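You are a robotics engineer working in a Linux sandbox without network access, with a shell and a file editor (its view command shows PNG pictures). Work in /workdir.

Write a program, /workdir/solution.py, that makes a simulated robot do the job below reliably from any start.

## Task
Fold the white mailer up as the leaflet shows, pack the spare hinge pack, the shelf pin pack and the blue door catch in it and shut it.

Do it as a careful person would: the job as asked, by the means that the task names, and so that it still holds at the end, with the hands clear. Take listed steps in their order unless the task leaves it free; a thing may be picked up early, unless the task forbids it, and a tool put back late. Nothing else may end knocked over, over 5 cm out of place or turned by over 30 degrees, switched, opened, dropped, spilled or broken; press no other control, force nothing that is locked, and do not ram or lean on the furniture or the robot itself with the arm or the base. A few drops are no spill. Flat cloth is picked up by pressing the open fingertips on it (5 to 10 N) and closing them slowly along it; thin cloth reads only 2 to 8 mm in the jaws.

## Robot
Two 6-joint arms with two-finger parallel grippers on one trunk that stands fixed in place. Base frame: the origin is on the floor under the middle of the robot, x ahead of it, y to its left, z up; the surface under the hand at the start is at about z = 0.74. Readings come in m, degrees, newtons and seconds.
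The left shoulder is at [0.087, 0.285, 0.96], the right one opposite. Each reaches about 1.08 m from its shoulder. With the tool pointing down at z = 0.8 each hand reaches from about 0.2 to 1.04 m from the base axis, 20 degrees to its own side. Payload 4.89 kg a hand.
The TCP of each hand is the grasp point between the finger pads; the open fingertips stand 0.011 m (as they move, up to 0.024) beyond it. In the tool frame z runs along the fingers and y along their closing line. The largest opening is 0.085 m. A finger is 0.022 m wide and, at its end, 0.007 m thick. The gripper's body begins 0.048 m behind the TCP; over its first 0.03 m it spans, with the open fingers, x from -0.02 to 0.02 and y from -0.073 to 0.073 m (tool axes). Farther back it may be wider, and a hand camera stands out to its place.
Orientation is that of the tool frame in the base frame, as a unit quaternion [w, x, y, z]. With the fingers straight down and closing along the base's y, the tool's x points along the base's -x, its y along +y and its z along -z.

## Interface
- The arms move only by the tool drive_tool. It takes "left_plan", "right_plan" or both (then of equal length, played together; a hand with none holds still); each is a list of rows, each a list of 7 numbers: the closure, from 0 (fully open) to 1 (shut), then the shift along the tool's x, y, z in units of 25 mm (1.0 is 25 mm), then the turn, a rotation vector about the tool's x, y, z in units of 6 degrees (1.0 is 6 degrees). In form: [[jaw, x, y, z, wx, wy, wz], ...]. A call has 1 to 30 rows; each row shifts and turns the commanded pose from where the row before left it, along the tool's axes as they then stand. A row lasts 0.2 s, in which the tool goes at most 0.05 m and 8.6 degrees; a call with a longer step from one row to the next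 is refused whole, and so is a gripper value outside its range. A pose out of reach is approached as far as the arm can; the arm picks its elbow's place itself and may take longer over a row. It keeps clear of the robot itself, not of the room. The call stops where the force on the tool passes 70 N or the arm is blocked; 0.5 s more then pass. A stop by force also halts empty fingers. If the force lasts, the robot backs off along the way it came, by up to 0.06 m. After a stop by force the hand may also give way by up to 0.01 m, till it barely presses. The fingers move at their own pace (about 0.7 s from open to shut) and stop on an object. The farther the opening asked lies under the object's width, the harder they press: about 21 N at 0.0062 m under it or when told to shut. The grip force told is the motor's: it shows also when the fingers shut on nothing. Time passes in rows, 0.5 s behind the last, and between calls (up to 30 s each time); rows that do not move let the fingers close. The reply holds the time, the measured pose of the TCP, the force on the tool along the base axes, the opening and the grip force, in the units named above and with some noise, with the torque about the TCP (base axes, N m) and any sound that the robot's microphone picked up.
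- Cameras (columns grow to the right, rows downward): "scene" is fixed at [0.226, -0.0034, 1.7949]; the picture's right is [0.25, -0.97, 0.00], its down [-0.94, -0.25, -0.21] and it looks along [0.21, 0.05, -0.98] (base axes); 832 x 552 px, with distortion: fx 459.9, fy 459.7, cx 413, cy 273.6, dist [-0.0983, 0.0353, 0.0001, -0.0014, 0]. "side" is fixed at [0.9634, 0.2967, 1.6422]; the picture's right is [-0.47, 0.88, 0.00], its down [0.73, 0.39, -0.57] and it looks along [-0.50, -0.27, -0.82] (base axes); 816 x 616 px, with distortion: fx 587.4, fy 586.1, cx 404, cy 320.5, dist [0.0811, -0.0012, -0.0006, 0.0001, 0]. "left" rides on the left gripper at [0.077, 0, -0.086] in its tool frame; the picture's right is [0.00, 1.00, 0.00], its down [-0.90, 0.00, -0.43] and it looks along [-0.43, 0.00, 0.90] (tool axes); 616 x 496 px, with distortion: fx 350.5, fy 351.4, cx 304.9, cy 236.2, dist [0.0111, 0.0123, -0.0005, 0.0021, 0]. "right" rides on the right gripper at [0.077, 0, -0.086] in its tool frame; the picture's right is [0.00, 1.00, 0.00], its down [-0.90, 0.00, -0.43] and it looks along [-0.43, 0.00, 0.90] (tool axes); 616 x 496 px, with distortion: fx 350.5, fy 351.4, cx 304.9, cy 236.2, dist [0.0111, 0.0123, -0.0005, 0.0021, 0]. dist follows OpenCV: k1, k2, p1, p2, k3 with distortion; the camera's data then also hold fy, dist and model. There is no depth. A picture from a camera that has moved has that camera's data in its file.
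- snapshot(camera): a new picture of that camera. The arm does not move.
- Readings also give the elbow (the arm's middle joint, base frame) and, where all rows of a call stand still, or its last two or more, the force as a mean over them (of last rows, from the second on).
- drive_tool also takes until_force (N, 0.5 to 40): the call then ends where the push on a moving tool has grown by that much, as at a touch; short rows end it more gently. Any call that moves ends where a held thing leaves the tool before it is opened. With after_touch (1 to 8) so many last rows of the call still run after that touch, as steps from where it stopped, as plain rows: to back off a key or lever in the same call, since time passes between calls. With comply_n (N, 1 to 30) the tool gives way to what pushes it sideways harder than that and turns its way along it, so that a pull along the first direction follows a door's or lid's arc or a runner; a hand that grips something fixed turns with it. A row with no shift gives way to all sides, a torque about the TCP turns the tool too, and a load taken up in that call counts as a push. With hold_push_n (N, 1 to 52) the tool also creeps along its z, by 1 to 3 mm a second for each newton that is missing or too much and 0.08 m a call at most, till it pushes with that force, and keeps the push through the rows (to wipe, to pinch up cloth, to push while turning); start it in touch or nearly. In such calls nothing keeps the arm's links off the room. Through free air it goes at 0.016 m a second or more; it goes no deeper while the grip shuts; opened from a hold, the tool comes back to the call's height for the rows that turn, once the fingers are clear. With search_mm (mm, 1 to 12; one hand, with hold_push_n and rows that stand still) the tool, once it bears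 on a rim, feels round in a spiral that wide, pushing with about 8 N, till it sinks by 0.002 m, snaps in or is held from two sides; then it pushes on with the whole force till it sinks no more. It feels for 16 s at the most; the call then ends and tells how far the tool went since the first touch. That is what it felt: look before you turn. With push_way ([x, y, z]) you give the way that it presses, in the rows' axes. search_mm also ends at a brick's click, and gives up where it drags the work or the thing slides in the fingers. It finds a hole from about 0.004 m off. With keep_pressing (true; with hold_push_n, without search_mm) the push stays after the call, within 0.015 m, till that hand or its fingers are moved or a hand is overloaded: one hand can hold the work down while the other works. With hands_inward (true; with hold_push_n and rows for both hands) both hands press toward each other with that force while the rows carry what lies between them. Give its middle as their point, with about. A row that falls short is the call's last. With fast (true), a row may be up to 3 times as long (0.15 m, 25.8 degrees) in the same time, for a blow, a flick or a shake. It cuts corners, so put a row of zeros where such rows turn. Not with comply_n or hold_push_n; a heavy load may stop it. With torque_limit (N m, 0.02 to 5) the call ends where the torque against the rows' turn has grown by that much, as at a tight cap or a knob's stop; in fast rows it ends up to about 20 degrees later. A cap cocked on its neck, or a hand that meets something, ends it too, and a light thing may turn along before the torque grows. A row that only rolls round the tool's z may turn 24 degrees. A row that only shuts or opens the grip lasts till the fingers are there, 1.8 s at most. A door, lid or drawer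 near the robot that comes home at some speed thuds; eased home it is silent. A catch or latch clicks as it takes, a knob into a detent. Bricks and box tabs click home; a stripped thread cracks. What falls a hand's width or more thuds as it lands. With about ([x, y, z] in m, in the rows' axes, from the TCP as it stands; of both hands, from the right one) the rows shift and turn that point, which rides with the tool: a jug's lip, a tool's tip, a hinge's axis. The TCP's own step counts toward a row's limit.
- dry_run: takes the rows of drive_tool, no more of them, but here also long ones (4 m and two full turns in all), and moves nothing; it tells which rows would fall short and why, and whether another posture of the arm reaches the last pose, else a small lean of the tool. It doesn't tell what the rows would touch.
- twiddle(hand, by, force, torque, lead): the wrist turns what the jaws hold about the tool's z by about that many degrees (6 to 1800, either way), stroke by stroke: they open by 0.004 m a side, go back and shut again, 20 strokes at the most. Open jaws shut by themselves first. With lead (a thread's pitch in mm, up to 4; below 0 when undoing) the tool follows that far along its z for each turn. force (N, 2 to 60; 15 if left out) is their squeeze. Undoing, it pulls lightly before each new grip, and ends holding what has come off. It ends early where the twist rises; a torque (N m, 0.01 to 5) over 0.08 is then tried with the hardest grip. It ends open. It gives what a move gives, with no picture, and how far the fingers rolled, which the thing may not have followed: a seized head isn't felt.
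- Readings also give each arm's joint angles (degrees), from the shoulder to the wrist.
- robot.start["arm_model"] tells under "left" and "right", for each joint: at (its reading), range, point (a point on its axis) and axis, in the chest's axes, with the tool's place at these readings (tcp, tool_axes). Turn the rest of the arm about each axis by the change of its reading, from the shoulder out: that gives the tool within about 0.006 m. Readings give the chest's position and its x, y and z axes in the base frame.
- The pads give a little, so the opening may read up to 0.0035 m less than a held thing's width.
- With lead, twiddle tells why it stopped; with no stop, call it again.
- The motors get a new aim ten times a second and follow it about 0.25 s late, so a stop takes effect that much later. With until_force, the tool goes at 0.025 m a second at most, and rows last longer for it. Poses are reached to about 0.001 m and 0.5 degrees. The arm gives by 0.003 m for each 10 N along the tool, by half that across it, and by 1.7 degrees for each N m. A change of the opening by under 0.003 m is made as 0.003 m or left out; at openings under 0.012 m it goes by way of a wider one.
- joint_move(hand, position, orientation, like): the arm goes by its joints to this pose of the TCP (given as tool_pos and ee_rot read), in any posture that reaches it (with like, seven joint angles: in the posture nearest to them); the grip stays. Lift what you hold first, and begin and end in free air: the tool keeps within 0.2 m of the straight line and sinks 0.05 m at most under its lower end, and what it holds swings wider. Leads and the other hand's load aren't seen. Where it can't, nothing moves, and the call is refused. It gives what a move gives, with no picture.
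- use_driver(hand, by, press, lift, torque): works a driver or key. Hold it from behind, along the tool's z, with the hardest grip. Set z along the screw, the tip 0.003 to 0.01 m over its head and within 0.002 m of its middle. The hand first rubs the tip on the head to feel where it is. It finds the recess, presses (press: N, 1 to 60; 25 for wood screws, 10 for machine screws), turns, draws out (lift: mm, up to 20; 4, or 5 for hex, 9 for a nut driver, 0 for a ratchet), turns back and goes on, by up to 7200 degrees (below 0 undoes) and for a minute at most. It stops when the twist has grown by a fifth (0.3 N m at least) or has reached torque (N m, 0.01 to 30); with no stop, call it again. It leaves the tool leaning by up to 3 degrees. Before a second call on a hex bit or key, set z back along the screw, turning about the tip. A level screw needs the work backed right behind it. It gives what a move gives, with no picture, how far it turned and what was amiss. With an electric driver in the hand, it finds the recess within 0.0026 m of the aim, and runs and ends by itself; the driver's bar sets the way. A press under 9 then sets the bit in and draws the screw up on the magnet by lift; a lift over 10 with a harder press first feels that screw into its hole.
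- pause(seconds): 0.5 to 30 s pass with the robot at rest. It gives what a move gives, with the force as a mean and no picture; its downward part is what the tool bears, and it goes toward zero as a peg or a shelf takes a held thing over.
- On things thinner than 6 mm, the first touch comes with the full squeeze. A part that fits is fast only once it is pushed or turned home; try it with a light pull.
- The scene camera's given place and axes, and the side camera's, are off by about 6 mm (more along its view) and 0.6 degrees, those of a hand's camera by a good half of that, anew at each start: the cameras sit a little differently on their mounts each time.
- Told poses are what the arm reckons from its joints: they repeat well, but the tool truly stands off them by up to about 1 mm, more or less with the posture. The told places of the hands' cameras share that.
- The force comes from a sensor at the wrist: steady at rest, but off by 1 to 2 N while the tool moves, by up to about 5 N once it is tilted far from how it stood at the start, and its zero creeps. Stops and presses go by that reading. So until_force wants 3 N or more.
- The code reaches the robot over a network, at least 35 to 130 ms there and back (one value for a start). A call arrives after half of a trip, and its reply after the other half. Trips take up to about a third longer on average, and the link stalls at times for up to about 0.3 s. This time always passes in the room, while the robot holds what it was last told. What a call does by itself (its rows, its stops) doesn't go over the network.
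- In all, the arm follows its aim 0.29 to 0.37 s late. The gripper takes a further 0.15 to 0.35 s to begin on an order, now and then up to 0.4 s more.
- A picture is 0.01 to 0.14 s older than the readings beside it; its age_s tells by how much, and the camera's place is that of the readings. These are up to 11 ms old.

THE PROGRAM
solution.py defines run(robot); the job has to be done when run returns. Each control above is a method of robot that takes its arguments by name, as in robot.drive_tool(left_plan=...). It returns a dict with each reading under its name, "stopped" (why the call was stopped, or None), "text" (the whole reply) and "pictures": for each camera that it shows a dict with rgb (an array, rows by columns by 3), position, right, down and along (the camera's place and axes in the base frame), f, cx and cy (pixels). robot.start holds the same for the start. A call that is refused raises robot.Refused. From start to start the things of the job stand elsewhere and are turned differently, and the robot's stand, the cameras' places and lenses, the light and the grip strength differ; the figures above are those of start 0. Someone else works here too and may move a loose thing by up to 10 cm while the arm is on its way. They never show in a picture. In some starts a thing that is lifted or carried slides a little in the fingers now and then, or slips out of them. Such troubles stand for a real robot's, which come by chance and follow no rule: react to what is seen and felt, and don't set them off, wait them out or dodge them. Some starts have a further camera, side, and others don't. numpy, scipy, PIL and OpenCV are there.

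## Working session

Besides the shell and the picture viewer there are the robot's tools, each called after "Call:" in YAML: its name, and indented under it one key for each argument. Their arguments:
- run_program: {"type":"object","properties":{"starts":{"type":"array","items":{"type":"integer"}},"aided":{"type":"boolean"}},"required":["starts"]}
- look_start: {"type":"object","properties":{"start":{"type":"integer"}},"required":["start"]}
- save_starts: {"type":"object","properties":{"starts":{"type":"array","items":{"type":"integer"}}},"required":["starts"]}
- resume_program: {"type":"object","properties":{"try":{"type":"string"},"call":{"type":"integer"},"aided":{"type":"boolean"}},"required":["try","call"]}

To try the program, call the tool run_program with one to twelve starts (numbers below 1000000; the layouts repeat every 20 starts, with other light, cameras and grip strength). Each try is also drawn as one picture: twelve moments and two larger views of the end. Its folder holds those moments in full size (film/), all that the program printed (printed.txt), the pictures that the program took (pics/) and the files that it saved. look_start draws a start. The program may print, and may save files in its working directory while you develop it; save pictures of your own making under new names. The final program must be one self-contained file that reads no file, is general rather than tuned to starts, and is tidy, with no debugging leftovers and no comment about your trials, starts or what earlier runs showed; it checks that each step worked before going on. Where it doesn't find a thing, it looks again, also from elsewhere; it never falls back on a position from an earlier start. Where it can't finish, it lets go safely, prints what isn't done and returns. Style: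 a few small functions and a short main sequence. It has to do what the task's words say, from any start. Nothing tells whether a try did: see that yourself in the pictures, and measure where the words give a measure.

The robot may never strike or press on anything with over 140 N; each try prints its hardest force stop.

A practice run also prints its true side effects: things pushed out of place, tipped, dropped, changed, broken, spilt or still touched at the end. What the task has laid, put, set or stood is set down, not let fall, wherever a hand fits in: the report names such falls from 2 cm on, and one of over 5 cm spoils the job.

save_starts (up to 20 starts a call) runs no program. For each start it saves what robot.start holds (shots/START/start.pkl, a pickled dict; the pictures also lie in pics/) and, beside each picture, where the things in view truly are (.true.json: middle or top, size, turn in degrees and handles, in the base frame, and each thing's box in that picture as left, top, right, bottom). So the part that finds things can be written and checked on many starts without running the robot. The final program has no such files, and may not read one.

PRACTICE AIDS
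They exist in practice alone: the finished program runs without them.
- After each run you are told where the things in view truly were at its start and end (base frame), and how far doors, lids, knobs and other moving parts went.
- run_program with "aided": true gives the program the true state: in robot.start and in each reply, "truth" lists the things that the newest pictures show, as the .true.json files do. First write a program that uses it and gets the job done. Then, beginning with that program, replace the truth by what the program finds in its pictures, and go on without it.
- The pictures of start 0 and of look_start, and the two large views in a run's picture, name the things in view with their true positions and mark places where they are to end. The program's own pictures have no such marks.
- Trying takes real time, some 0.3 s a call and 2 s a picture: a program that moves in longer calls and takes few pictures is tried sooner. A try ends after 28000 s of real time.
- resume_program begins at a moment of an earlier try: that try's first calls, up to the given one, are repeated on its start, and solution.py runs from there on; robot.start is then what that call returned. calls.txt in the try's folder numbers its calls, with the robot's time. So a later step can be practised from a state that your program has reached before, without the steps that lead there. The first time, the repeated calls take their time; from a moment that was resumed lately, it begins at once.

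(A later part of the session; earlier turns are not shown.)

Call:
run_program:
  starts: [5004,5005,5008,5010,5011,5013,5015,5017,5027,5022,5034,5029]

```text
start 5004: the program ran to its end; ended at 671 s after 326 calls; force stops 0; side effects: none; picture: runs/045_start5004/film.png
truly, at the start (base frame, m): white mailer middle [0.574, -0.01, 0.741], turned -102.0 degrees; spare hinge pack middle [0.536, 0.395, 0.75], turned 120.0 degrees; white mailer inside top [0.578, -0.01, 0.743], turned -102.0 degrees; shelf pin pack middle [0.541, -0.313, 0.749], turned -103.0 degrees; blue door catch middle [0.737, -0.284, 0.748], turned -76.0 degrees; white mailer left front ear middle [0.507, 0.142, 0.741], turned to -0.0 degrees (shut 90.0, open 0.0); white mailer left inner wall middle [0.617, 0.195, 0.741], turned to 0.0 degrees (shut 90.0, open 0.0); white mailer left wall top middle [0.61, 0.162, 0.741], turned to 0.0 degrees (shut 90.0, open 0.0); white mailer right lid wing middle [0.741, -0.168, 0.741], turned to 0.0 degrees (shut 90.0, open 0.0); white mailer left outer wall middle [0.603, 0.128, 0.741], turned to 0.0 degrees (shut 90.0, open 0.0); white mailer right back ear middle [0.641, -0.161, 0.741], turned to 0.0 degrees (shut 90.0, open 0.0); white mailer right inner wall middle [0.531, -0.214, 0.741], turned to 0.0 degrees (shut 90.0, open 0.0); white mailer right wall top middle [0.538, -0.181, 0.741], turned to 0.0 degrees (shut 90.0, open 0.0); white mailer front wall middle [0.478, 0.011, 0.741], turned to 0.0 degrees (shut 90.0, open 0.0); white mailer right outer wall middle [0.545, -0.147, 0.741], turned to 0.0 degrees (shut 90.0, open 0.0); white mailer left back ear middle [0.696, 0.103, 0.741], turned to 0.0 degrees (shut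 90.0, open 0.0)
truly, at the end (base frame, m): white mailer middle [0.574, 0.023, 0.741], turned -90.0 degrees; spare hinge pack middle [0.575, 0.058, 0.753], turned 179.0 degrees; white mailer inside top [0.578, 0.023, 0.743], turned -90.0 degrees; shelf pin pack middle [0.594, -0.015, 0.752], turned 179.0 degrees; white mailer left wall top middle [0.575, 0.128, 0.805], turned to 88.0 degrees (shut 90.0, open 0.0); white mailer right wall top middle [0.573, -0.082, 0.804], turned to 90.9 degrees (shut 90.0, open 0.0); white mailer left lid wing middle [0.574, 0.118, 0.779], turned to 95.5 degrees (shut 90.0, open 0.0); white mailer left outer wall middle [0.575, 0.132, 0.773], turned to 89.6 degrees (shut 90.0, open 0.0); white mailer right lid wing middle [0.573, -0.072, 0.779], turned to 94.0 degrees (shut 90.0, open 0.0); white mailer right outer wall middle [0.573, -0.085, 0.773], turned to 89.6 degrees (shut 90.0, open 0.0); white mailer left back ear middle [0.611, 0.128, 0.771], turned to 89.6 degrees (shut 90.0, open 0.0); white mailer left inner wall middle [0.575, 0.125, 0.774], turned to 91.4 degrees (shut 90.0, open 0.0); white mailer right back ear middle [0.609, -0.082, 0.771], turned to 89.6 degrees (shut 90.0, open 0.0); white mailer right inner wall middle [0.573, -0.078, 0.773], turned to 88.4 degrees (shut 90.0, open 0.0); white mailer left front ear middle [0.538, 0.129, 0.772], turned to 89.6 degrees (shut 90.0, open 0.0); white mailer right front ear middle [0.536, -0.082, 0.772], turned to 89.6 degrees (shut 90.0, open 0.0)
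truly, parts that move: white mailer left front ear turns from 90 (shut) to 0 (open) degrees: -0 at the start, -55 to 169.9 on the way, 89.6 at the end; white mailer left inner wall turns from 90 (shut) to 0 (open) degrees: 0 at the start, 0 to 131.8 on the way, 91.4 at the end; white mailer left wall top turns from 90 (shut) to 0 (open) degrees: 0 at the start, -2.3 to 88 on the way, 88 at the end; white mailer right lid wing turns from 90 (shut) to 0 (open) degrees: 0 at the start, 0 to 167.1 on the way, 94 at the end; white mailer left outer wall turns from 90 (shut) to 0 (open) degrees: 0 at the start, 0 to 90.5 on the way, 89.6 at the end; white mailer right back ear turns from 90 (shut) to 0 (open) degrees: 0 at the start, -47.5 to 162 on the way, 89.6 at the end; white mailer right inner wall turns from 90 (shut) to 0 (open) degrees: 0 at the start, 0 to 130.8 on the way, 88.4 at the end; white mailer right wall top turns from 90 (shut) to 0 (open) degrees: 0 at the start, -2.3 to 91.2 on the way, 90.9 at the end
The mailer is folded, packed and shut.

start 5005: the program ran to its end; ended at 601 s after 294 calls; force stops 0; side effects: none; picture: runs/045_start5005/film.png
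truly, at the start (base frame, m): white mailer middle [0.547, -0.028, 0.741], turned -110.0 degrees; spare hinge pack middle [0.541, 0.335, 0.75], turned -58.0 degrees; white mailer inside top [0.551, -0.03, 0.743], turned -110.0 degrees; shelf pin pack middle [0.501, -0.416, 0.749], turned 119.0 degrees; blue door catch middle [0.73, -0.316, 0.748], turned -136.0 degrees; white mailer left outer wall middle [0.594, 0.104, 0.741], turned to 0.0 degrees (shut 90.0, open 0.0); white mailer left front ear middle [0.501, 0.131, 0.741], turned to -0.0 degrees (shut 90.0, open 0.0); white mailer left wall top middle [0.606, 0.136, 0.741], turned to 0.0 degrees (shut 90.0, open 0.0); white mailer left inner wall middle [0.617, 0.169, 0.741], turned to 0.0 degrees (shut 90.0, open 0.0); white mailer left back ear middle [0.683, 0.066, 0.741], turned to 0.0 degrees (shut 90.0, open 0.0); white mailer front wall middle [0.455, 0.004, 0.741], turned to 0.0 degrees (shut 90.0, open 0.0); white mailer right inner wall middle [0.477, -0.225, 0.741], turned to 0.0 degrees (shut 90.0, open 0.0); white mailer right back ear middle [0.593, -0.188, 0.741], turned to 0.0 degrees (shut 90.0, open 0.0); white mailer back wall middle [0.64, -0.061, 0.741], turned to -0.0 degrees (shut 90.0, open 0.0); white mailer right lid wing middle [0.691, -0.208, 0.741], turned to 0.0 degrees (shut 90.0, open 0.0); white mailer right wall top middle [0.488, -0.193, 0.741], turned to 0.0 degrees (shut 90.0, open 0.0)
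truly, at the end (base frame, m): white mailer middle [0.557, -0.013, 0.741], turned -91.0 degrees; spare hinge pack middle [0.561, 0.021, 0.753], turned -1.0 degrees; white mailer inside top [0.561, -0.013, 0.743], turned -91.0 degrees; shelf pin pack middle [0.577, -0.052, 0.752], turned 179.0 degrees; blue door catch middle [0.526, -0.046, 0.751], turned -91.0 degrees; white mailer right wall top middle [0.555, -0.118, 0.805], turned to 88.1 degrees (shut 90.0, open 0.0); white mailer left wall top middle [0.558, 0.092, 0.804], turned to 90.9 degrees (shut 90.0, open 0.0); white mailer right lid wing middle [0.555, -0.108, 0.779], turned to 93.9 degrees (shut 90.0, open 0.0); white mailer right outer wall middle [0.555, -0.121, 0.773], turned to 89.6 degrees (shut 90.0, open 0.0); white mailer left lid wing middle [0.558, 0.083, 0.779], turned to 93.9 degrees (shut 90.0, open 0.0); white mailer right back ear middle [0.591, -0.118, 0.771], turned to 89.6 degrees (shut 90.0, open 0.0); white mailer left outer wall middle [0.558, 0.096, 0.773], turned to 89.6 degrees (shut 90.0, open 0.0); white mailer right inner wall middle [0.555, -0.114, 0.774], turned to 91.3 degrees (shut 90.0, open 0.0); white mailer left back ear middle [0.594, 0.092, 0.771], turned to 89.6 degrees (shut 90.0, open 0.0); white mailer left inner wall middle [0.558, 0.089, 0.773], turned to 88.5 degrees (shut 90.0, open 0.0); white mailer right front ear middle [0.518, -0.117, 0.772], turned to 89.6 degrees (shut 90.0, open 0.0)
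truly, parts that move: white mailer left outer wall turns from 90 (shut) to 0 (open) degrees: 0 at the start, 0 to 90.5 on the way, 89.6 at the end; white mailer left front ear turns from 90 (shut) to 0 (open) degrees: -0 at the start, -55.2 to 169.8 on the way, 89.6 at the end; white mailer left wall top turns from 90 (shut) to 0 (open) degrees: 0 at the start, -2.2 to 90.9 on the way, 90.9 at the end; white mailer left inner wall turns from 90 (shut) to 0 (open) degrees: 0 at the start, 0 to 132 on the way, 88.5 at the end; white mailer left back ear turns from 90 (shut) to 0 (open) degrees: 0 at the start, -52.1 to 162 on the way, 89.6 at the end; white mailer front wall turns from 90 (shut) to 0 (open) degrees: 0 at the start, 0 to 154 on the way, 89.2 at the end; white mailer right inner wall turns from 90 (shut) to 0 (open) degrees: 0 at the start, 0 to 132.4 on the way, 91.3 at the end; white mailer right back ear turns from 90 (shut) to 0 (open) degrees: 0 at the start, -52.1 to 161.8 on the way, 89.6 at the end
The mailer is folded, packed and shut.

start 5008: the program ran to its end; ended at 662 s after 339 calls; force stops 0; side effects: none; picture: runs/045_start5008/film.png
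truly, at the start (base frame, m): white mailer middle [0.555, 0.065, 0.741], turned -82.0 degrees; spare hinge pack middle [0.664, 0.339, 0.75], turned -170.0 degrees; white mailer inside top [0.559, 0.065, 0.743], turned -82.0 degrees; shelf pin pack middle [0.472, -0.231, 0.749], turned -13.0 degrees; blue door catch middle [0.579, -0.315, 0.748], turned -114.0 degrees; white mailer left outer wall middle [0.535, 0.203, 0.741], turned to 0.0 degrees (shut 90.0, open 0.0); white mailer left wall top middle [0.53, 0.238, 0.741], turned to 0.0 degrees (shut 90.0, open 0.0); white mailer left inner wall middle [0.525, 0.272, 0.741], turned to 0.0 degrees (shut 90.0, open 0.0); white mailer left front ear middle [0.44, 0.184, 0.741], turned to -0.0 degrees (shut 90.0, open 0.0); white mailer right inner wall middle [0.586, -0.142, 0.741], turned to 0.0 degrees (shut 90.0, open 0.0); white mailer left back ear middle [0.631, 0.212, 0.741], turned to 0.0 degrees (shut 90.0, open 0.0); white mailer right wall top middle [0.581, -0.108, 0.741], turned to 0.0 degrees (shut 90.0, open 0.0); white mailer right front ear middle [0.479, -0.083, 0.741], turned to -0.0 degrees (shut 90.0, open 0.0); white mailer right outer wall middle [0.576, -0.074, 0.741], turned to 0.0 degrees (shut 90.0, open 0.0); white mailer front wall middle [0.458, 0.05, 0.741], turned to 0.0 degrees (shut 90.0, open 0.0); white mailer back wall middle [0.652, 0.079, 0.741], turned to -0.0 degrees (shut 90.0, open 0.0)
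truly, at the end (base frame, m): white mailer middle [0.565, 0.02, 0.741], turned -91.0 degrees; spare hinge pack middle [0.569, 0.053, 0.753], turned 179.0 degrees; white mailer inside top [0.569, 0.02, 0.743], turned -91.0 degrees; shelf pin pack middle [0.587, -0.02, 0.752], turned 0.0 degrees; blue door catch middle [0.536, -0.015, 0.751], turned -90.0 degrees; white mailer left wall top middle [0.566, 0.125, 0.805], turned to 88.2 degrees (shut 90.0, open 0.0); white mailer right wall top middle [0.564, -0.086, 0.804], turned to 90.9 degrees (shut 90.0, open 0.0); white mailer left lid wing middle [0.566, 0.115, 0.779], turned to 95.1 degrees (shut 90.0, open 0.0); white mailer right lid wing middle [0.564, -0.075, 0.779], turned to 94.8 degrees (shut 90.0, open 0.0); white mailer right outer wall middle [0.564, -0.089, 0.773], turned to 89.6 degrees (shut 90.0, open 0.0); white mailer left outer wall middle [0.566, 0.128, 0.773], turned to 89.6 degrees (shut 90.0, open 0.0); white mailer right back ear middle [0.6, -0.086, 0.771], turned to 89.6 degrees (shut 90.0, open 0.0); white mailer left inner wall middle [0.566, 0.121, 0.774], turned to 91.1 degrees (shut 90.0, open 0.0); white mailer right inner wall middle [0.564, -0.082, 0.773], turned to 88.5 degrees (shut 90.0, open 0.0); white mailer left back ear middle [0.602, 0.124, 0.771], turned to 89.6 degrees (shut 90.0, open 0.0); white mailer left front ear middle [0.529, 0.125, 0.772], turned to 89.6 degrees (shut 90.0, open 0.0)
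truly, parts that move: white mailer left outer wall turns from 90 (shut) to 0 (open) degrees: 0 at the start, 0 to 90.6 on the way, 89.6 at the end; white mailer left wall top turns from 90 (shut) to 0 (open) degrees: 0 at the start, -2.3 to 88.3 on the way, 88.2 at the end; white mailer left inner wall turns from 90 (shut) to 0 (open) degrees: 0 at the start, 0 to 132.6 on the way, 91.1 at the end; white mailer left front ear turns from 90 (shut) to 0 (open) degrees: -0 at the start, -53.3 to 168.3 on the way, 89.6 at the end; white mailer right inner wall turns from 90 (shut) to 0 (open) degrees: 0 at the start, 0 to 131.6 on the way, 88.5 at the end; white mailer left back ear turns from 90 (shut) to 0 (open) degrees: 0 at the start, -46.2 to 163.6 on the way, 89.6 at the end; white mailer right wall top turns from 90 (shut) to 0 (open) degrees: 0 at the start, -2.2 to 91.2 on the way, 90.9 at the end; white mailer right front ear turns from 90 (shut) to 0 (open) degrees: -0 at the start, -53.3 to 167.6 on the way, 89.6 at the end
A step went wrong: the fingers landed on something beside the spare hinge pack.
The mailer is folded, packed and shut.

start 5010: the program ran to its end; ended at 667 s after 350 calls; force stops 0; side effects: none; picture: runs/045_start5010/film.png
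truly, at the start (base frame, m): white mailer middle [0.565, 0.08, 0.741], turned -110.0 degrees; spare hinge pack middle [0.568, 0.403, 0.75], turned 83.0 degrees; white mailer inside top [0.569, 0.079, 0.743], turned -110.0 degrees; shelf pin pack middle [0.525, -0.25, 0.749], turned -109.0 degrees; blue door catch middle [0.622, -0.214, 0.748], turned 1.0 degrees; white mailer left inner wall middle [0.636, 0.277, 0.741], turned to 0.0 degrees (shut 90.0, open 0.0); white mailer left wall top middle [0.625, 0.245, 0.741], turned to 0.0 degrees (shut 90.0, open 0.0); white mailer left outer wall middle [0.613, 0.212, 0.741], turned to 0.0 degrees (shut 90.0, open 0.0); white mailer left front ear middle [0.52, 0.24, 0.741], turned to -0.0 degrees (shut 90.0, open 0.0); white mailer left back ear middle [0.702, 0.174, 0.741], turned to 0.0 degrees (shut 90.0, open 0.0); white mailer right back ear middle [0.61, -0.079, 0.741], turned to 0.0 degrees (shut 90.0, open 0.0); white mailer right lid wing middle [0.709, -0.1, 0.741], turned to 0.0 degrees (shut 90.0, open 0.0); white mailer front wall middle [0.473, 0.114, 0.741], turned to 0.0 degrees (shut 90.0, open 0.0); top tray middle [0.65, 0.59, 0.755], turned -90.0 degrees; white mailer right inner wall middle [0.494, -0.116, 0.741], turned to 0.0 degrees (shut 90.0, open 0.0); white mailer right wall top middle [0.506, -0.084, 0.741], turned to 0.0 degrees (shut 90.0, open 0.0)
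truly, at the end (base frame, m): white mailer middle [0.567, 0.017, 0.741], turned -91.0 degrees; spare hinge pack middle [0.568, 0.051, 0.753], turned -1.0 degrees; white mailer inside top [0.571, 0.017, 0.743], turned -91.0 degrees; shelf pin pack middle [0.586, -0.022, 0.752], turned 179.0 degrees; blue door catch middle [0.534, -0.017, 0.751], turned -91.0 degrees; white mailer left wall top middle [0.568, 0.122, 0.804], turned to 93.2 degrees (shut 90.0, open 0.0); white mailer right wall top middle [0.566, -0.088, 0.804], turned to 91.2 degrees (shut 90.0, open 0.0); white mailer left lid wing middle [0.568, 0.113, 0.779], turned to 93.4 degrees (shut 90.0, open 0.0); white mailer left outer wall middle [0.568, 0.126, 0.773], turned to 89.6 degrees (shut 90.0, open 0.0); white mailer right lid wing middle [0.565, -0.078, 0.779], turned to 93.5 degrees (shut 90.0, open 0.0); white mailer right outer wall middle [0.566, -0.091, 0.773], turned to 89.6 degrees (shut 90.0, open 0.0); white mailer left back ear middle [0.604, 0.122, 0.771], turned to 89.6 degrees (shut 90.0, open 0.0); white mailer left inner wall middle [0.568, 0.119, 0.773], turned to 86.2 degrees (shut 90.0, open 0.0); white mailer right back ear middle [0.602, -0.088, 0.771], turned to 89.6 degrees (shut 90.0, open 0.0); white mailer right inner wall middle [0.566, -0.084, 0.773], turned to 88.1 degrees (shut 90.0, open 0.0); white mailer left front ear middle [0.531, 0.123, 0.772], turned to 89.6 degrees (shut 90.0, open 0.0)
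truly, parts that move: white mailer left inner wall turns from 90 (shut) to 0 (open) degrees: 0 at the start, 0 to 132.9 on the way, 86.2 at the end; white mailer left wall top turns from 90 (shut) to 0 (open) degrees: 0 at the start, -2.2 to 93.2 on the way, 93.2 at the end; white mailer left outer wall turns from 90 (shut) to 0 (open) degrees: 0 at the start, 0 to 90.5 on the way, 89.6 at the end; white mailer left front ear turns from 90 (shut) to 0 (open) degrees: -0 at the start, -45.4 to 169.9 on the way, 89.6 at the end; white mailer left back ear turns from 90 (shut) to 0 (open) degrees: 0 at the start, -50.8 to 160.9 on the way, 89.6 at the end; white mailer right back ear turns from 90 (shut) to 0 (open) degrees: 0 at the start, -50.8 to 161.6 on the way, 89.6 at the end; white mailer right lid wing turns from 90 (shut) to 0 (open) degrees: 0 at the start, 0 to 166.3 on the way, 93.5 at the end; white mailer front wall turns from 90 (shut) to 0 (open) degrees: 0 at the start, 0 to 151.4 on the way, 89.2 at the end
The mailer is folded, packed and shut.

start 5011: the program ran to its end; ended at 611 s after 313 calls; force stops 0; side effects: none; picture: runs/045_start5011/film.png
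truly, at the start (base frame, m): white mailer middle [0.507, -0.035, 0.741], turned -108.0 degrees; spare hinge pack middle [0.554, 0.301, 0.75], turned -160.0 degrees; white mailer inside top [0.511, -0.037, 0.743], turned -108.0 degrees; shelf pin pack middle [0.473, -0.409, 0.749], turned -25.0 degrees; blue door catch middle [0.556, -0.341, 0.748], turned -32.0 degrees; white mailer left outer wall middle [0.55, 0.098, 0.741], turned to 0.0 degrees (shut 90.0, open 0.0); white mailer left wall top middle [0.561, 0.131, 0.741], turned to 0.0 degrees (shut 90.0, open 0.0); white mailer left inner wall middle [0.572, 0.164, 0.741], turned to 0.0 degrees (shut 90.0, open 0.0); white mailer left back ear middle [0.641, 0.063, 0.741], turned to 0.0 degrees (shut 90.0, open 0.0); white mailer left front ear middle [0.457, 0.123, 0.741], turned to -0.0 degrees (shut 90.0, open 0.0); white mailer back wall middle [0.6, -0.066, 0.741], turned to -0.0 degrees (shut 90.0, open 0.0); white mailer front wall middle [0.414, -0.005, 0.741], turned to 0.0 degrees (shut 90.0, open 0.0); white mailer left lid wing middle [0.731, 0.019, 0.741], turned to 0.0 degrees (shut 90.0, open 0.0); white mailer right lid wing middle [0.656, -0.211, 0.741], turned to 0.0 degrees (shut 90.0, open 0.0); white mailer lid middle [0.692, -0.095, 0.741], turned to -0.0 degrees (shut 90.0, open 0.0); white mailer right back ear middle [0.558, -0.193, 0.741], turned to 0.0 degrees (shut 90.0, open 0.0)
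truly, at the end (base frame, m): white mailer middle [0.555, -0.022, 0.741], turned -89.0 degrees; spare hinge pack middle [0.556, 0.012, 0.753], turned -180.0 degrees; white mailer inside top [0.559, -0.021, 0.743], turned -89.0 degrees; shelf pin pack middle [0.577, -0.059, 0.752], turned 0.0 degrees; blue door catch middle [0.526, -0.057, 0.751], turned -89.0 degrees; white mailer left wall top middle [0.554, 0.084, 0.805], turned to 87.1 degrees (shut 90.0, open 0.0); white mailer right wall top middle [0.556, -0.127, 0.804], turned to 92.1 degrees (shut 90.0, open 0.0); white mailer left lid wing middle [0.554, 0.074, 0.779], turned to 93.9 degrees (shut 90.0, open 0.0); white mailer right lid wing middle [0.556, -0.117, 0.779], turned to 93.6 degrees (shut 90.0, open 0.0); white mailer left outer wall middle [0.554, 0.087, 0.773], turned to 89.6 degrees (shut 90.0, open 0.0); white mailer right outer wall middle [0.556, -0.13, 0.773], turned to 89.6 degrees (shut 90.0, open 0.0); white mailer left back ear middle [0.59, 0.084, 0.771], turned to 89.6 degrees (shut 90.0, open 0.0); white mailer right back ear middle [0.592, -0.126, 0.771], turned to 89.6 degrees (shut 90.0, open 0.0); white mailer left inner wall middle [0.554, 0.08, 0.774], turned to 92.2 degrees (shut 90.0, open 0.0); white mailer right inner wall middle [0.556, -0.123, 0.773], turned to 87.2 degrees (shut 90.0, open 0.0); white mailer right front ear middle [0.519, -0.127, 0.772], turned to 89.6 degrees (shut 90.0, open 0.0)
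truly, parts that move: white mailer left outer wall turns from 90 (shut) to 0 (open) degrees: 0 at the start, 0 to 90.5 on the way, 89.6 at the end; white mailer left wall top turns from 90 (shut) to 0 (open) degrees: 0 at the start, -2.3 to 87.2 on the way, 87.1 at the end; white mailer left inner wall turns from 90 (shut) to 0 (open) degrees: 0 at the start, 0 to 131.4 on the way, 92.2 at the end; white mailer left back ear turns from 90 (shut) to 0 (open) degrees: 0 at the start, -50.1 to 164 on the way, 89.6 at the end; white mailer left front ear turns from 90 (shut) to 0 (open) degrees: -0 at the start, -56.9 to 168.3 on the way, 89.6 at the end; white mailer back wall turns from 90 (shut) to 0 (open) degrees: -0 at the start, -0 to 154.7 on the way, 91.2 at the end; white mailer front wall turns from 90 (shut) to 0 (open) degrees: 0 at the start, 0 to 154.5 on the way, 89.2 at the end; white mailer left lid wing turns from 90 (shut) to 0 (open) degrees: 0 at the start, 0 to 167.6 on the way, 93.9 at the end
The mailer is folded, packed and shut.

start 5013: the program ran to its end; ended at 666 s after 317 calls; force stops 0; side effects: none; picture: runs/045_start5013/film.png
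truly, at the start (base frame, m): white mailer middle [0.463, -0.03, 0.741], turned -77.0 degrees; spare hinge pack middle [0.442, 0.337, 0.75], turned 79.0 degrees; white mailer inside top [0.466, -0.029, 0.743], turned -77.0 degrees; shelf pin pack middle [0.493, -0.359, 0.749], turned -178.0 degrees; blue door catch middle [0.691, -0.301, 0.748], turned 123.0 degrees; white mailer left lid wing middle [0.627, 0.131, 0.741], turned to 0.0 degrees (shut 90.0, open 0.0); white mailer left back ear middle [0.527, 0.123, 0.741], turned to 0.0 degrees (shut 90.0, open 0.0); white mailer lid middle [0.652, 0.013, 0.741], turned to -0.0 degrees (shut 90.0, open 0.0); white mailer back wall middle [0.558, -0.009, 0.741], turned to -0.0 degrees (shut 90.0, open 0.0); white mailer tuck flap middle [0.743, 0.033, 0.741], turned to -0.0 degrees (shut 90.0, open 0.0); white mailer right inner wall middle [0.509, -0.234, 0.741], turned to 0.0 degrees (shut 90.0, open 0.0); white mailer right wall top middle [0.501, -0.201, 0.741], turned to 0.0 degrees (shut 90.0, open 0.0); white mailer right back ear middle [0.587, -0.14, 0.741], turned to 0.0 degrees (shut 90.0, open 0.0); white mailer left outer wall middle [0.432, 0.106, 0.741], turned to 0.0 degrees (shut 90.0, open 0.0); white mailer left wall top middle [0.424, 0.141, 0.741], turned to 0.0 degrees (shut 90.0, open 0.0); white mailer right outer wall middle [0.493, -0.167, 0.741], turned to 0.0 degrees (shut 90.0, open 0.0)
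truly, at the end (base frame, m): white mailer middle [0.512, -0.002, 0.741], turned -90.0 degrees; spare hinge pack middle [0.514, 0.034, 0.753], turned 0.0 degrees; white mailer inside top [0.516, -0.002, 0.743], turned -90.0 degrees; shelf pin pack middle [0.534, -0.039, 0.752], turned -180.0 degrees; blue door catch middle [0.481, -0.035, 0.751], turned 91.0 degrees; white mailer right wall top middle [0.513, -0.107, 0.805], turned to 88.7 degrees (shut 90.0, open 0.0); white mailer left wall top middle [0.512, 0.104, 0.805], turned to 88.0 degrees (shut 90.0, open 0.0); white mailer right lid wing middle [0.513, -0.097, 0.779], turned to 94.7 degrees (shut 90.0, open 0.0); white mailer left lid wing middle [0.511, 0.094, 0.779], turned to 94.6 degrees (shut 90.0, open 0.0); white mailer right outer wall middle [0.513, -0.11, 0.773], turned to 89.6 degrees (shut 90.0, open 0.0); white mailer left outer wall middle [0.512, 0.107, 0.773], turned to 89.6 degrees (shut 90.0, open 0.0); white mailer right back ear middle [0.549, -0.106, 0.771], turned to 89.6 degrees (shut 90.0, open 0.0); white mailer left back ear middle [0.548, 0.104, 0.771], turned to 89.7 degrees (shut 90.0, open 0.0); white mailer right inner wall middle [0.513, -0.103, 0.774], turned to 90.7 degrees (shut 90.0, open 0.0); white mailer left inner wall middle [0.512, 0.1, 0.774], turned to 91.3 degrees (shut 90.0, open 0.0); white mailer right front ear middle [0.476, -0.107, 0.772], turned to 89.6 degrees (shut 90.0, open 0.0)
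truly, parts that move: white mailer left lid wing turns from 90 (shut) to 0 (open) degrees: 0 at the start, 0 to 167.5 on the way, 94.6 at the end; white mailer left back ear turns from 90 (shut) to 0 (open) degrees: 0 at the start, -52.7 to 165.5 on the way, 89.7 at the end; white mailer lid turns from 90 (shut) to 0 (open) degrees: -0 at the start, -3.7 to 91.2 on the way, 90.8 at the end; white mailer back wall turns from 90 (shut) to 0 (open) degrees: -0 at the start, -0 to 155.5 on the way, 91.2 at the end; white mailer tuck flap turns from 90 (shut) to 0 (open) degrees: -0 at the start, -0 to 118.7 on the way, 88.8 at the end; white mailer right inner wall turns from 90 (shut) to 0 (open) degrees: 0 at the start, 0 to 132.9 on the way, 90.7 at the end; white mailer right wall top turns from 90 (shut) to 0 (open) degrees: 0 at the start, -2.2 to 89 on the way, 88.7 at the end; white mailer right back ear turns from 90 (shut) to 0 (open) degrees: 0 at the start, -52.7 to 165.3 on the way, 89.6 at the end
The mailer is folded, packed and shut.

start 5015: the program ran to its end; ended at 631 s after 323 calls; force stops 0; side effects: none; picture: runs/045_start5015/film.png
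truly, at the start (base frame, m): white mailer middle [0.389, -0.108, 0.741], turned -86.0 degrees; spare hinge pack middle [0.397, 0.307, 0.75], turned 124.0 degrees; white mailer inside top [0.393, -0.108, 0.743], turned -86.0 degrees; shelf pin pack middle [0.442, -0.414, 0.749], turned -117.0 degrees; blue door catch middle [0.654, -0.371, 0.748], turned -141.0 degrees; white mailer left lid wing middle [0.576, 0.026, 0.741], turned to 0.0 degrees (shut 90.0, open 0.0); white mailer left back ear middle [0.476, 0.033, 0.741], turned to 0.0 degrees (shut 90.0, open 0.0); white mailer lid middle [0.583, -0.095, 0.741], turned to -0.0 degrees (shut 90.0, open 0.0); white mailer back wall middle [0.487, -0.101, 0.741], turned to -0.0 degrees (shut 90.0, open 0.0); white mailer tuck flap middle [0.676, -0.088, 0.741], turned to -0.0 degrees (shut 90.0, open 0.0); white mailer left outer wall middle [0.379, 0.031, 0.741], turned to 0.0 degrees (shut 90.0, open 0.0); white mailer left wall top middle [0.377, 0.066, 0.741], turned to 0.0 degrees (shut 90.0, open 0.0); white mailer left inner wall middle [0.374, 0.1, 0.741], turned to 0.0 degrees (shut 90.0, open 0.0); white mailer right inner wall middle [0.404, -0.317, 0.741], turned to 0.0 degrees (shut 90.0, open 0.0); mailer leaflet middle [0.884, -0.055, 0.873], turned -90.0 degrees; white mailer right lid wing middle [0.593, -0.215, 0.741], turned to 0.0 degrees (shut 90.0, open 0.0)
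truly, at the end (base frame, m): white mailer middle [0.507, 0.018, 0.741], turned -89.0 degrees; spare hinge pack middle [0.508, 0.053, 0.753], turned -180.0 degrees; white mailer inside top [0.511, 0.018, 0.743], turned -89.0 degrees; shelf pin pack middle [0.529, -0.021, 0.752], turned -179.0 degrees; blue door catch middle [0.478, -0.017, 0.751], turned -90.0 degrees; white mailer left wall top middle [0.506, 0.123, 0.804], turned to 92.1 degrees (shut 90.0, open 0.0); white mailer right wall top middle [0.508, -0.087, 0.804], turned to 91.9 degrees (shut 90.0, open 0.0); white mailer left lid wing middle [0.505, 0.113, 0.779], turned to 95.3 degrees (shut 90.0, open 0.0); white mailer right lid wing middle [0.507, -0.077, 0.779], turned to 95.3 degrees (shut 90.0, open 0.0); white mailer left outer wall middle [0.506, 0.127, 0.773], turned to 89.6 degrees (shut 90.0, open 0.0); white mailer right outer wall middle [0.508, -0.09, 0.773], turned to 89.6 degrees (shut 90.0, open 0.0); white mailer left back ear middle [0.542, 0.124, 0.771], turned to 89.6 degrees (shut 90.0, open 0.0); white mailer right back ear middle [0.544, -0.087, 0.771], turned to 89.6 degrees (shut 90.0, open 0.0); white mailer left inner wall middle [0.506, 0.119, 0.773], turned to 87.3 degrees (shut 90.0, open 0.0); white mailer right inner wall middle [0.508, -0.083, 0.773], turned to 87.4 degrees (shut 90.0, open 0.0); white mailer right front ear middle [0.471, -0.087, 0.772], turned to 89.6 degrees (shut 90.0, open 0.0)
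truly, parts that move: white mailer left lid wing turns from 90 (shut) to 0 (open) degrees: 0 at the start, 0 to 169.9 on the way, 95.3 at the end; white mailer left back ear turns from 90 (shut) to 0 (open) degrees: 0 at the start, -48.4 to 163.7 on the way, 89.6 at the end; white mailer lid turns from 90 (shut) to 0 (open) degrees: -0 at the start, -3.8 to 90.8 on the way, 90.8 at the end; white mailer back wall turns from 90 (shut) to 0 (open) degrees: -0 at the start, -0 to 154.3 on the way, 91.2 at the end; white mailer tuck flap turns from 90 (shut) to 0 (open) degrees: -0 at the start, -0 to 120 on the way, 88.8 at the end; white mailer left outer wall turns from 90 (shut) to 0 (open) degrees: 0 at the start, 0 to 90.5 on the way, 89.6 at the end; white mailer left wall top turns from 90 (shut) to 0 (open) degrees: 0 at the start, -2.3 to 92.1 on the way, 92.1 at the end; white mailer left inner wall turns from 90 (shut) to 0 (open) degrees: 0 at the start, 0 to 131.7 on the way, 87.3 at the end
A step went wrong: stopped in row 8 (right hand): the held thing left the tool; the commanded pose is now the measured one.
The mailer is folded, packed and shut.

start 5017: the program ran to its end; ended at 595 s after 305 calls; force stops 0; side effects: none; picture: runs/045_start5017/film.png
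truly, at the start (base frame, m): white mailer middle [0.399, 0.005, 0.741], turned -105.0 degrees; spare hinge pack middle [0.382, 0.476, 0.75], turned 84.0 degrees; white mailer inside top [0.403, 0.004, 0.743], turned -105.0 degrees; shelf pin pack middle [0.322, -0.294, 0.749], turned -57.0 degrees; blue door catch middle [0.497, -0.293, 0.748], turned -148.0 degrees; white mailer right lid wing middle [0.558, -0.162, 0.741], turned to 0.0 degrees (shut 90.0, open 0.0); white mailer right back ear middle [0.458, -0.15, 0.741], turned to 0.0 degrees (shut 90.0, open 0.0); mailer leaflet middle [0.834, 0.095, 0.873], turned -90.0 degrees; white mailer right inner wall middle [0.346, -0.198, 0.741], turned to 0.0 degrees (shut 90.0, open 0.0); white mailer left inner wall middle [0.453, 0.207, 0.741], turned to 0.0 degrees (shut 90.0, open 0.0); white mailer right wall top middle [0.354, -0.164, 0.741], turned to 0.0 degrees (shut 90.0, open 0.0); white mailer lid middle [0.587, -0.045, 0.741], turned to -0.0 degrees (shut 90.0, open 0.0); white mailer tuck flap middle [0.677, -0.069, 0.741], turned to -0.0 degrees (shut 90.0, open 0.0); white mailer left back ear middle [0.527, 0.11, 0.741], turned to 0.0 degrees (shut 90.0, open 0.0); white mailer right outer wall middle [0.363, -0.131, 0.741], turned to 0.0 degrees (shut 90.0, open 0.0); white mailer left lid wing middle [0.619, 0.071, 0.741], turned to 0.0 degrees (shut 90.0, open 0.0)
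truly, at the end (base frame, m): white mailer middle [0.514, 0.022, 0.741], turned -91.0 degrees; spare hinge pack middle [0.518, 0.056, 0.753], turned -1.0 degrees; white mailer inside top [0.518, 0.022, 0.743], turned -91.0 degrees; blue door catch middle [0.483, -0.011, 0.751], turned -91.0 degrees; white mailer left wall top middle [0.515, 0.127, 0.805], turned to 88.7 degrees (shut 90.0, open 0.0); white mailer right wall top middle [0.512, -0.083, 0.804], turned to 92.3 degrees (shut 90.0, open 0.0); white mailer left lid wing middle [0.515, 0.117, 0.779], turned to 95.2 degrees (shut 90.0, open 0.0); white mailer left outer wall middle [0.515, 0.13, 0.773], turned to 89.6 degrees (shut 90.0, open 0.0); white mailer right lid wing middle [0.512, -0.073, 0.779], turned to 95.0 degrees (shut 90.0, open 0.0); white mailer right outer wall middle [0.512, -0.087, 0.773], turned to 89.6 degrees (shut 90.0, open 0.0); white mailer left back ear middle [0.551, 0.126, 0.771], turned to 89.6 degrees (shut 90.0, open 0.0); white mailer left inner wall middle [0.515, 0.123, 0.774], turned to 90.7 degrees (shut 90.0, open 0.0); white mailer right back ear middle [0.548, -0.084, 0.771], turned to 89.6 degrees (shut 90.0, open 0.0); white mailer right inner wall middle [0.512, -0.08, 0.773], turned to 87.0 degrees (shut 90.0, open 0.0); white mailer left front ear middle [0.478, 0.127, 0.772], turned to 89.6 degrees (shut 90.0, open 0.0); white mailer right front ear middle [0.475, -0.083, 0.772], turned to 89.6 degrees (shut 90.0, open 0.0)
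truly, parts that move: white mailer right lid wing turns from 90 (shut) to 0 (open) degrees: 0 at the start, 0 to 169.9 on the way, 95 at the end; white mailer right back ear turns from 90 (shut) to 0 (open) degrees: 0 at the start, -54.5 to 163.1 on the way, 89.6 at the end; white mailer right inner wall turns from 90 (shut) to 0 (open) degrees: 0 at the start, 0 to 132 on the way, 87 at the end; white mailer left inner wall turns from 90 (shut) to 0 (open) degrees: 0 at the start, 0 to 132.1 on the way, 90.7 at the end; white mailer right wall top turns from 90 (shut) to 0 (open) degrees: 0 at the start, -2.2 to 92.6 on the way, 92.3 at the end; white mailer lid turns from 90 (shut) to 0 (open) degrees: -0 at the start, -4.1 to 90.8 on the way, 90.8 at the end; white mailer tuck flap turns from 90 (shut) to 0 (open) degrees: -0 at the start, -0 to 119.4 on the way, 88.8 at the end; white mailer left back ear turns from 90 (shut) to 0 (open) degrees: 0 at the start, -54.5 to 163.9 on the way, 89.6 at the end
The mailer is folded, packed and shut.

start 5027: the program ran to its end; ended at 637 s after 325 calls; force stops 0; side effects: none; picture: runs/045_start5027/film.png
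truly, at the start (base frame, m): white mailer middle [0.508, 0.157, 0.741], turned -121.0 degrees; spare hinge pack middle [0.462, 0.442, 0.75], turned 163.0 degrees; white mailer inside top [0.511, 0.155, 0.743], turned -121.0 degrees; shelf pin pack middle [0.514, -0.296, 0.749], turned 80.0 degrees; blue door catch middle [0.572, -0.105, 0.748], turned -26.0 degrees; white mailer left outer wall middle [0.581, 0.276, 0.741], turned to 0.0 degrees (shut 90.0, open 0.0); white mailer left front ear middle [0.496, 0.322, 0.741], turned to -0.0 degrees (shut 90.0, open 0.0); white mailer left wall top middle [0.599, 0.306, 0.741], turned to 0.0 degrees (shut 90.0, open 0.0); white mailer left inner wall middle [0.617, 0.335, 0.741], turned to 0.0 degrees (shut 90.0, open 0.0); white mailer right lid wing middle [0.612, -0.048, 0.741], turned to 0.0 degrees (shut 90.0, open 0.0); white mailer right back ear middle [0.52, -0.009, 0.741], turned to 0.0 degrees (shut 90.0, open 0.0); white mailer left back ear middle [0.661, 0.222, 0.741], turned to 0.0 degrees (shut 90.0, open 0.0); white mailer front wall middle [0.424, 0.208, 0.741], turned to 0.0 degrees (shut 90.0, open 0.0); white mailer right inner wall middle [0.399, -0.022, 0.741], turned to 0.0 degrees (shut 90.0, open 0.0); white mailer right wall top middle [0.417, 0.008, 0.741], turned to 0.0 degrees (shut 90.0, open 0.0); white mailer right outer wall middle [0.435, 0.038, 0.741], turned to 0.0 degrees (shut 90.0, open 0.0)
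truly, at the end (base frame, m): white mailer middle [0.51, 0.032, 0.741], turned -90.0 degrees; spare hinge pack middle [0.513, 0.067, 0.753], turned 179.0 degrees; white mailer inside top [0.514, 0.032, 0.743], turned -90.0 degrees; shelf pin pack middle [0.53, -0.005, 0.752], turned -1.0 degrees; blue door catch middle [0.479, -0.001, 0.751], turned -90.0 degrees; white mailer left wall top middle [0.511, 0.138, 0.805], turned to 89.6 degrees (shut 90.0, open 0.0); white mailer right wall top middle [0.51, -0.073, 0.804], turned to 91.8 degrees (shut 90.0, open 0.0); white mailer left lid wing middle [0.51, 0.128, 0.779], turned to 93.5 degrees (shut 90.0, open 0.0); white mailer left outer wall middle [0.511, 0.141, 0.773], turned to 89.6 degrees (shut 90.0, open 0.0); white mailer right lid wing middle [0.509, -0.063, 0.779], turned to 94.6 degrees (shut 90.0, open 0.0); white mailer right outer wall middle [0.51, -0.076, 0.773], turned to 89.6 degrees (shut 90.0, open 0.0); white mailer left back ear middle [0.547, 0.137, 0.771], turned to 89.6 degrees (shut 90.0, open 0.0); white mailer left inner wall middle [0.511, 0.134, 0.774], turned to 89.7 degrees (shut 90.0, open 0.0); white mailer right back ear middle [0.545, -0.073, 0.771], turned to 89.6 degrees (shut 90.0, open 0.0); white mailer right inner wall middle [0.51, -0.069, 0.773], turned to 87.6 degrees (shut 90.0, open 0.0); white mailer left front ear middle [0.474, 0.138, 0.772], turned to 89.6 degrees (shut 90.0, open 0.0)
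truly, parts that move: white mailer left outer wall turns from 90 (shut) to 0 (open) degrees: 0 at the start, 0 to 90.5 on the way, 89.6 at the end; white mailer left front ear turns from 90 (shut) to 0 (open) degrees: -0 at the start, -69.4 to 170.5 on the way, 89.6 at the end; white mailer left wall top turns from 90 (shut) to 0 (open) degrees: 0 at the start, -2.2 to 89.7 on the way, 89.6 at the end; white mailer left inner wall turns from 90 (shut) to 0 (open) degrees: 0 at the start, 0 to 131.8 on the way, 89.7 at the end; white mailer right lid wing turns from 90 (shut) to 0 (open) degrees: 0 at the start, 0 to 168.3 on the way, 94.6 at the end; white mailer right back ear turns from 90 (shut) to 0 (open) degrees: 0 at the start, -55.7 to 164.7 on the way, 89.6 at the end; white mailer left back ear turns from 90 (shut) to 0 (open) degrees: 0 at the start, -55.7 to 162.2 on the way, 89.6 at the end; white mailer front wall turns from 90 (shut) to 0 (open) degrees: 0 at the start, 0 to 158.4 on the way, 89.2 at the end
The mailer is folded, packed and shut.

start 5022: the program ran to its end; ended at 658 s after 324 calls; force stops 0; side effects: none; picture: runs/045_start5022/film.png
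truly, at the start (base frame, m): white mailer middle [0.585, -0.133, 0.741], turned -62.0 degrees; spare hinge pack middle [0.579, 0.252, 0.75], turned -123.0 degrees; white mailer inside top [0.588, -0.131, 0.743], turned -62.0 degrees; shelf pin pack middle [0.644, -0.48, 0.749], turned 124.0 degrees; blue door catch middle [0.813, -0.276, 0.748], turned -173.0 degrees; white mailer left back ear middle [0.606, 0.032, 0.741], turned to 0.0 degrees (shut 90.0, open 0.0); white mailer right front ear middle [0.563, -0.297, 0.741], turned to -0.0 degrees (shut 90.0, open 0.0); white mailer left lid wing middle [0.7, 0.066, 0.741], turned to 0.0 degrees (shut 90.0, open 0.0); white mailer left inner wall middle [0.485, 0.051, 0.741], turned to 0.0 degrees (shut 90.0, open 0.0); white mailer left wall top middle [0.502, 0.021, 0.741], turned to 0.0 degrees (shut 90.0, open 0.0); white mailer left outer wall middle [0.518, -0.01, 0.741], turned to 0.0 degrees (shut 90.0, open 0.0); white mailer front wall middle [0.499, -0.179, 0.741], turned to 0.0 degrees (shut 90.0, open 0.0); white mailer right wall top middle [0.668, -0.287, 0.741], turned to 0.0 degrees (shut 90.0, open 0.0); white mailer right outer wall middle [0.651, -0.256, 0.741], turned to 0.0 degrees (shut 90.0, open 0.0); white mailer right inner wall middle [0.684, -0.317, 0.741], turned to 0.0 degrees (shut 90.0, open 0.0); white mailer back wall middle [0.671, -0.086, 0.741], turned to -0.0 degrees (shut 90.0, open 0.0)
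truly, at the end (base frame, m): white mailer middle [0.573, 0.02, 0.741], turned -89.0 degrees; spare hinge pack middle [0.576, 0.054, 0.753], turned -180.0 degrees; white mailer inside top [0.577, 0.021, 0.743], turned -89.0 degrees; shelf pin pack middle [0.593, -0.019, 0.752], turned -179.0 degrees; blue door catch middle [0.543, -0.016, 0.751], turned -89.0 degrees; white mailer left wall top middle [0.571, 0.126, 0.804], turned to 92.1 degrees (shut 90.0, open 0.0); white mailer right wall top middle [0.575, -0.085, 0.804], turned to 91.8 degrees (shut 90.0, open 0.0); white mailer left lid wing middle [0.571, 0.116, 0.779], turned to 94.1 degrees (shut 90.0, open 0.0); white mailer left outer wall middle [0.571, 0.129, 0.773], turned to 89.6 degrees (shut 90.0, open 0.0); white mailer right lid wing middle [0.574, -0.075, 0.779], turned to 93.1 degrees (shut 90.0, open 0.0); white mailer right outer wall middle [0.575, -0.088, 0.773], turned to 89.6 degrees (shut 90.0, open 0.0); white mailer left back ear middle [0.607, 0.126, 0.771], turned to 89.6 degrees (shut 90.0, open 0.0); white mailer left inner wall middle [0.571, 0.122, 0.773], turned to 87.2 degrees (shut 90.0, open 0.0); white mailer right inner wall middle [0.575, -0.081, 0.773], turned to 87.6 degrees (shut 90.0, open 0.0); white mailer left front ear middle [0.534, 0.125, 0.772], turned to 89.6 degrees (shut 90.0, open 0.0); white mailer lid middle [0.573, 0.02, 0.802], turned to 90.8 degrees (shut 90.0, open 0.0)
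truly, parts that move: white mailer left back ear turns from 90 (shut) to 0 (open) degrees: 0 at the start, -53.6 to 164.3 on the way, 89.6 at the end; white mailer right front ear turns from 90 (shut) to 0 (open) degrees: -0 at the start, -57.7 to 166.6 on the way, 89.6 at the end; white mailer left lid wing turns from 90 (shut) to 0 (open) degrees: 0 at the start, 0 to 167.4 on the way, 94.1 at the end; white mailer left inner wall turns from 90 (shut) to 0 (open) degrees: 0 at the start, 0 to 131.7 on the way, 87.2 at the end; white mailer left wall top turns from 90 (shut) to 0 (open) degrees: 0 at the start, -2.3 to 92.2 on the way, 92.1 at the end; white mailer left outer wall turns from 90 (shut) to 0 (open) degrees: 0 at the start, 0 to 90.5 on the way, 89.6 at the end; white mailer front wall turns from 90 (shut) to 0 (open) degrees: 0 at the start, 0 to 154.8 on the way, 89.2 at the end; white mailer right wall top turns from 90 (shut) to 0 (open) degrees: 0 at the start, -2.2 to 92.2 on the way, 91.8 at the end
The mailer is folded, packed and shut.

start 5034: the program ran to its end; ended at 619 s after 322 calls; force stops 0; side effects: none; picture: runs/045_start5034/film.png
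truly, at the start (base frame, m): white mailer middle [0.484, -0.082, 0.741], turned -55.0 degrees; spare hinge pack middle [0.742, 0.199, 0.75], turned -158.0 degrees; white mailer inside top [0.487, -0.08, 0.743], turned -55.0 degrees; shelf pin pack middle [0.48, -0.384, 0.749], turned 0.0 degrees; blue door catch middle [0.638, -0.452, 0.748], turned 40.0 degrees; white mailer left lid wing middle [0.575, 0.129, 0.741], turned to 0.0 degrees (shut 90.0, open 0.0); white mailer lid middle [0.643, 0.029, 0.741], turned to 0.0 degrees (shut 90.0, open 0.0); white mailer tuck flap middle [0.719, 0.083, 0.741], turned to -0.0 degrees (shut 90.0, open 0.0); white mailer left back ear middle [0.486, 0.084, 0.741], turned to 0.0 degrees (shut 90.0, open 0.0); white mailer back wall middle [0.564, -0.026, 0.741], turned to 0.0 degrees (shut 90.0, open 0.0); white mailer right lid wing middle [0.713, -0.068, 0.741], turned to 0.0 degrees (shut 90.0, open 0.0); white mailer left outer wall middle [0.403, 0.033, 0.742], turned to -0.0 degrees (shut 90.0, open 0.0); white mailer right front ear middle [0.481, -0.248, 0.741], turned to -0.0 degrees (shut 90.0, open 0.0); white mailer right inner wall middle [0.603, -0.253, 0.741], turned to 0.0 degrees (shut 90.0, open 0.0); white mailer left wall top middle [0.383, 0.061, 0.742], turned to 0.0 degrees (shut 90.0, open 0.0); white mailer left inner wall middle [0.364, 0.09, 0.742], turned to 0.0 degrees (shut 90.0, open 0.0)
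truly, at the end (base frame, m): white mailer middle [0.512, 0.019, 0.741], turned -90.0 degrees; spare hinge pack middle [0.514, 0.053, 0.753], turned 180.0 degrees; white mailer inside top [0.516, 0.019, 0.743], turned -90.0 degrees; shelf pin pack middle [0.533, -0.019, 0.752], turned -1.0 degrees; blue door catch middle [0.481, -0.016, 0.751], turned 90.0 degrees; white mailer right wall top middle [0.512, -0.086, 0.804], turned to 91.9 degrees (shut 90.0, open 0.0); white mailer left wall top middle [0.512, 0.124, 0.804], turned to 93.3 degrees (shut 90.0, open 0.0); white mailer right lid wing middle [0.512, -0.077, 0.779], turned to 94.1 degrees (shut 90.0, open 0.0); white mailer right outer wall middle [0.512, -0.09, 0.773], turned to 89.6 degrees (shut 90.0, open 0.0); white mailer left lid wing middle [0.511, 0.114, 0.779], turned to 95.1 degrees (shut 90.0, open 0.0); white mailer left outer wall middle [0.512, 0.127, 0.773], turned to 89.6 degrees (shut 90.0, open 0.0); white mailer right back ear middle [0.548, -0.086, 0.771], turned to 89.6 degrees (shut 90.0, open 0.0); white mailer left back ear middle [0.548, 0.124, 0.771], turned to 89.6 degrees (shut 90.0, open 0.0); white mailer right inner wall middle [0.512, -0.083, 0.773], turned to 87.4 degrees (shut 90.0, open 0.0); white mailer left inner wall middle [0.512, 0.12, 0.773], turned to 86.0 degrees (shut 90.0, open 0.0); white mailer right front ear middle [0.475, -0.086, 0.772], turned to 89.6 degrees (shut 90.0, open 0.0)
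truly, parts that move: white mailer left lid wing turns from 90 (shut) to 0 (open) degrees: 0 at the start, 0 to 169.3 on the way, 95.1 at the end; white mailer lid turns from 90 (shut) to 0 (open) degrees: 0 at the start, -3.9 to 90.8 on the way, 90.8 at the end; white mailer tuck flap turns from 90 (shut) to 0 (open) degrees: -0 at the start, -0 to 121 on the way, 88.8 at the end; white mailer left back ear turns from 90 (shut) to 0 (open) degrees: 0 at the start, -48.1 to 164.4 on the way, 89.6 at the end; white mailer back wall turns from 90 (shut) to 0 (open) degrees: 0 at the start, 0 to 154.2 on the way, 91.2 at the end; white mailer right lid wing turns from 90 (shut) to 0 (open) degrees: 0 at the start, 0 to 167.9 on the way, 94.1 at the end; white mailer left outer wall turns from 90 (shut) to 0 (open) degrees: -0 at the start, -0 to 90.5 on the way, 89.6 at the end; white mailer right front ear turns from 90 (shut) to 0 (open) degrees: -0 at the start, -55.3 to 165.5 on the way, 89.6 at the end
A step went wrong: the fingers landed on something beside the spare hinge pack.
The mailer is folded, packed and shut.

start 5029: the program ran to its end; ended at 731 s after 351 calls; force stops 0; side effects: none; picture: runs/045_start5029/film.png
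truly, at the start (base frame, m): white mailer middle [0.623, 0.207, 0.741], turned 104.0 degrees; spare hinge pack middle [0.54, 0.516, 0.75], turned 14.0 degrees; white mailer inside top [0.619, 0.206, 0.743], turned 104.0 degrees; shelf pin pack middle [0.521, -0.08, 0.749], turned 129.0 degrees; blue door catch middle [0.661, -0.134, 0.748], turned -151.0 degrees; white mailer right back ear middle [0.497, 0.315, 0.741], turned to 0.0 degrees (shut 90.0, open 0.0); white mailer right wall top middle [0.582, 0.377, 0.741], turned to 0.0 degrees (shut 90.0, open 0.0); white mailer right inner wall middle [0.574, 0.41, 0.741], turned to 0.0 degrees (shut 90.0, open 0.0); white mailer right outer wall middle [0.59, 0.343, 0.741], turned to 0.0 degrees (shut 90.0, open 0.0); white mailer right lid wing middle [0.404, 0.278, 0.741], turned to 0.0 degrees (shut 90.0, open 0.0); white mailer left back ear middle [0.561, 0.053, 0.741], turned to 0.0 degrees (shut 90.0, open 0.0); white mailer right front ear middle [0.685, 0.361, 0.741], turned to -0.0 degrees (shut 90.0, open 0.0); white mailer back wall middle [0.528, 0.184, 0.741], turned to -0.0 degrees (shut 90.0, open 0.0); white mailer left inner wall middle [0.672, 0.004, 0.741], turned to 0.0 degrees (shut 90.0, open 0.0); white mailer left lid wing middle [0.461, 0.043, 0.741], turned to 0.0 degrees (shut 90.0, open 0.0); white mailer left wall top middle [0.664, 0.037, 0.741], turned to 0.0 degrees (shut 90.0, open 0.0)
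truly, at the end (base frame, m): white mailer middle [0.513, 0.062, 0.741], turned -91.0 degrees; spare hinge pack middle [0.515, 0.097, 0.753], turned -1.0 degrees; white mailer inside top [0.517, 0.062, 0.743], turned -91.0 degrees; shelf pin pack middle [0.533, 0.024, 0.752], turned 179.0 degrees; blue door catch middle [0.483, 0.029, 0.751], turned -91.0 degrees; white mailer left wall top middle [0.515, 0.167, 0.805], turned to 90.1 degrees (shut 90.0, open 0.0); white mailer right wall top middle [0.512, -0.043, 0.805], turned to 86.7 degrees (shut 90.0, open 0.0); white mailer left lid wing middle [0.514, 0.157, 0.779], turned to 94.5 degrees (shut 90.0, open 0.0); white mailer left outer wall middle [0.515, 0.17, 0.773], turned to 89.6 degrees (shut 90.0, open 0.0); white mailer right lid wing middle [0.511, -0.033, 0.779], turned to 95.4 degrees (shut 90.0, open 0.0); white mailer right outer wall middle [0.511, -0.047, 0.773], turned to 89.6 degrees (shut 90.0, open 0.0); white mailer right back ear middle [0.547, -0.044, 0.771], turned to 89.6 degrees (shut 90.0, open 0.0); white mailer left back ear middle [0.551, 0.166, 0.771], turned to 89.6 degrees (shut 90.0, open 0.0); white mailer right inner wall middle [0.512, -0.04, 0.774], turned to 92.7 degrees (shut 90.0, open 0.0); white mailer left inner wall middle [0.515, 0.163, 0.773], turned to 89.3 degrees (shut 90.0, open 0.0); white mailer left front ear middle [0.478, 0.167, 0.772], turned to 89.6 degrees (shut 90.0, open 0.0)
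truly, parts that move: white mailer right back ear turns from 90 (shut) to 0 (open) degrees: 0 at the start, -53.5 to 164.4 on the way, 89.6 at the end; white mailer right wall top turns from 90 (shut) to 0 (open) degrees: 0 at the start, -2.3 to 86.9 on the way, 86.7 at the end; white mailer right inner wall turns from 90 (shut) to 0 (open) degrees: 0 at the start, 0 to 130.4 on the way, 92.7 at the end; white mailer right outer wall turns from 90 (shut) to 0 (open) degrees: 0 at the start, -2.5 to 90.5 on the way, 89.6 at the end; white mailer right lid wing turns from 90 (shut) to 0 (open) degrees: 0 at the start, 0 to 169.3 on the way, 95.4 at the end; white mailer left back ear turns from 90 (shut) to 0 (open) degrees: 0 at the start, -53.5 to 166 on the way, 89.6 at the end; white mailer right front ear turns from 90 (shut) to 0 (open) degrees: -0 at the start, -58.3 to 165.5 on the way, 89.6 at the end; white mailer back wall turns from 90 (shut) to 0 (open) degrees: -0 at the start, -0 to 155.8 on the way, 91.2 at the end
The mailer is folded, packed and shut.
```

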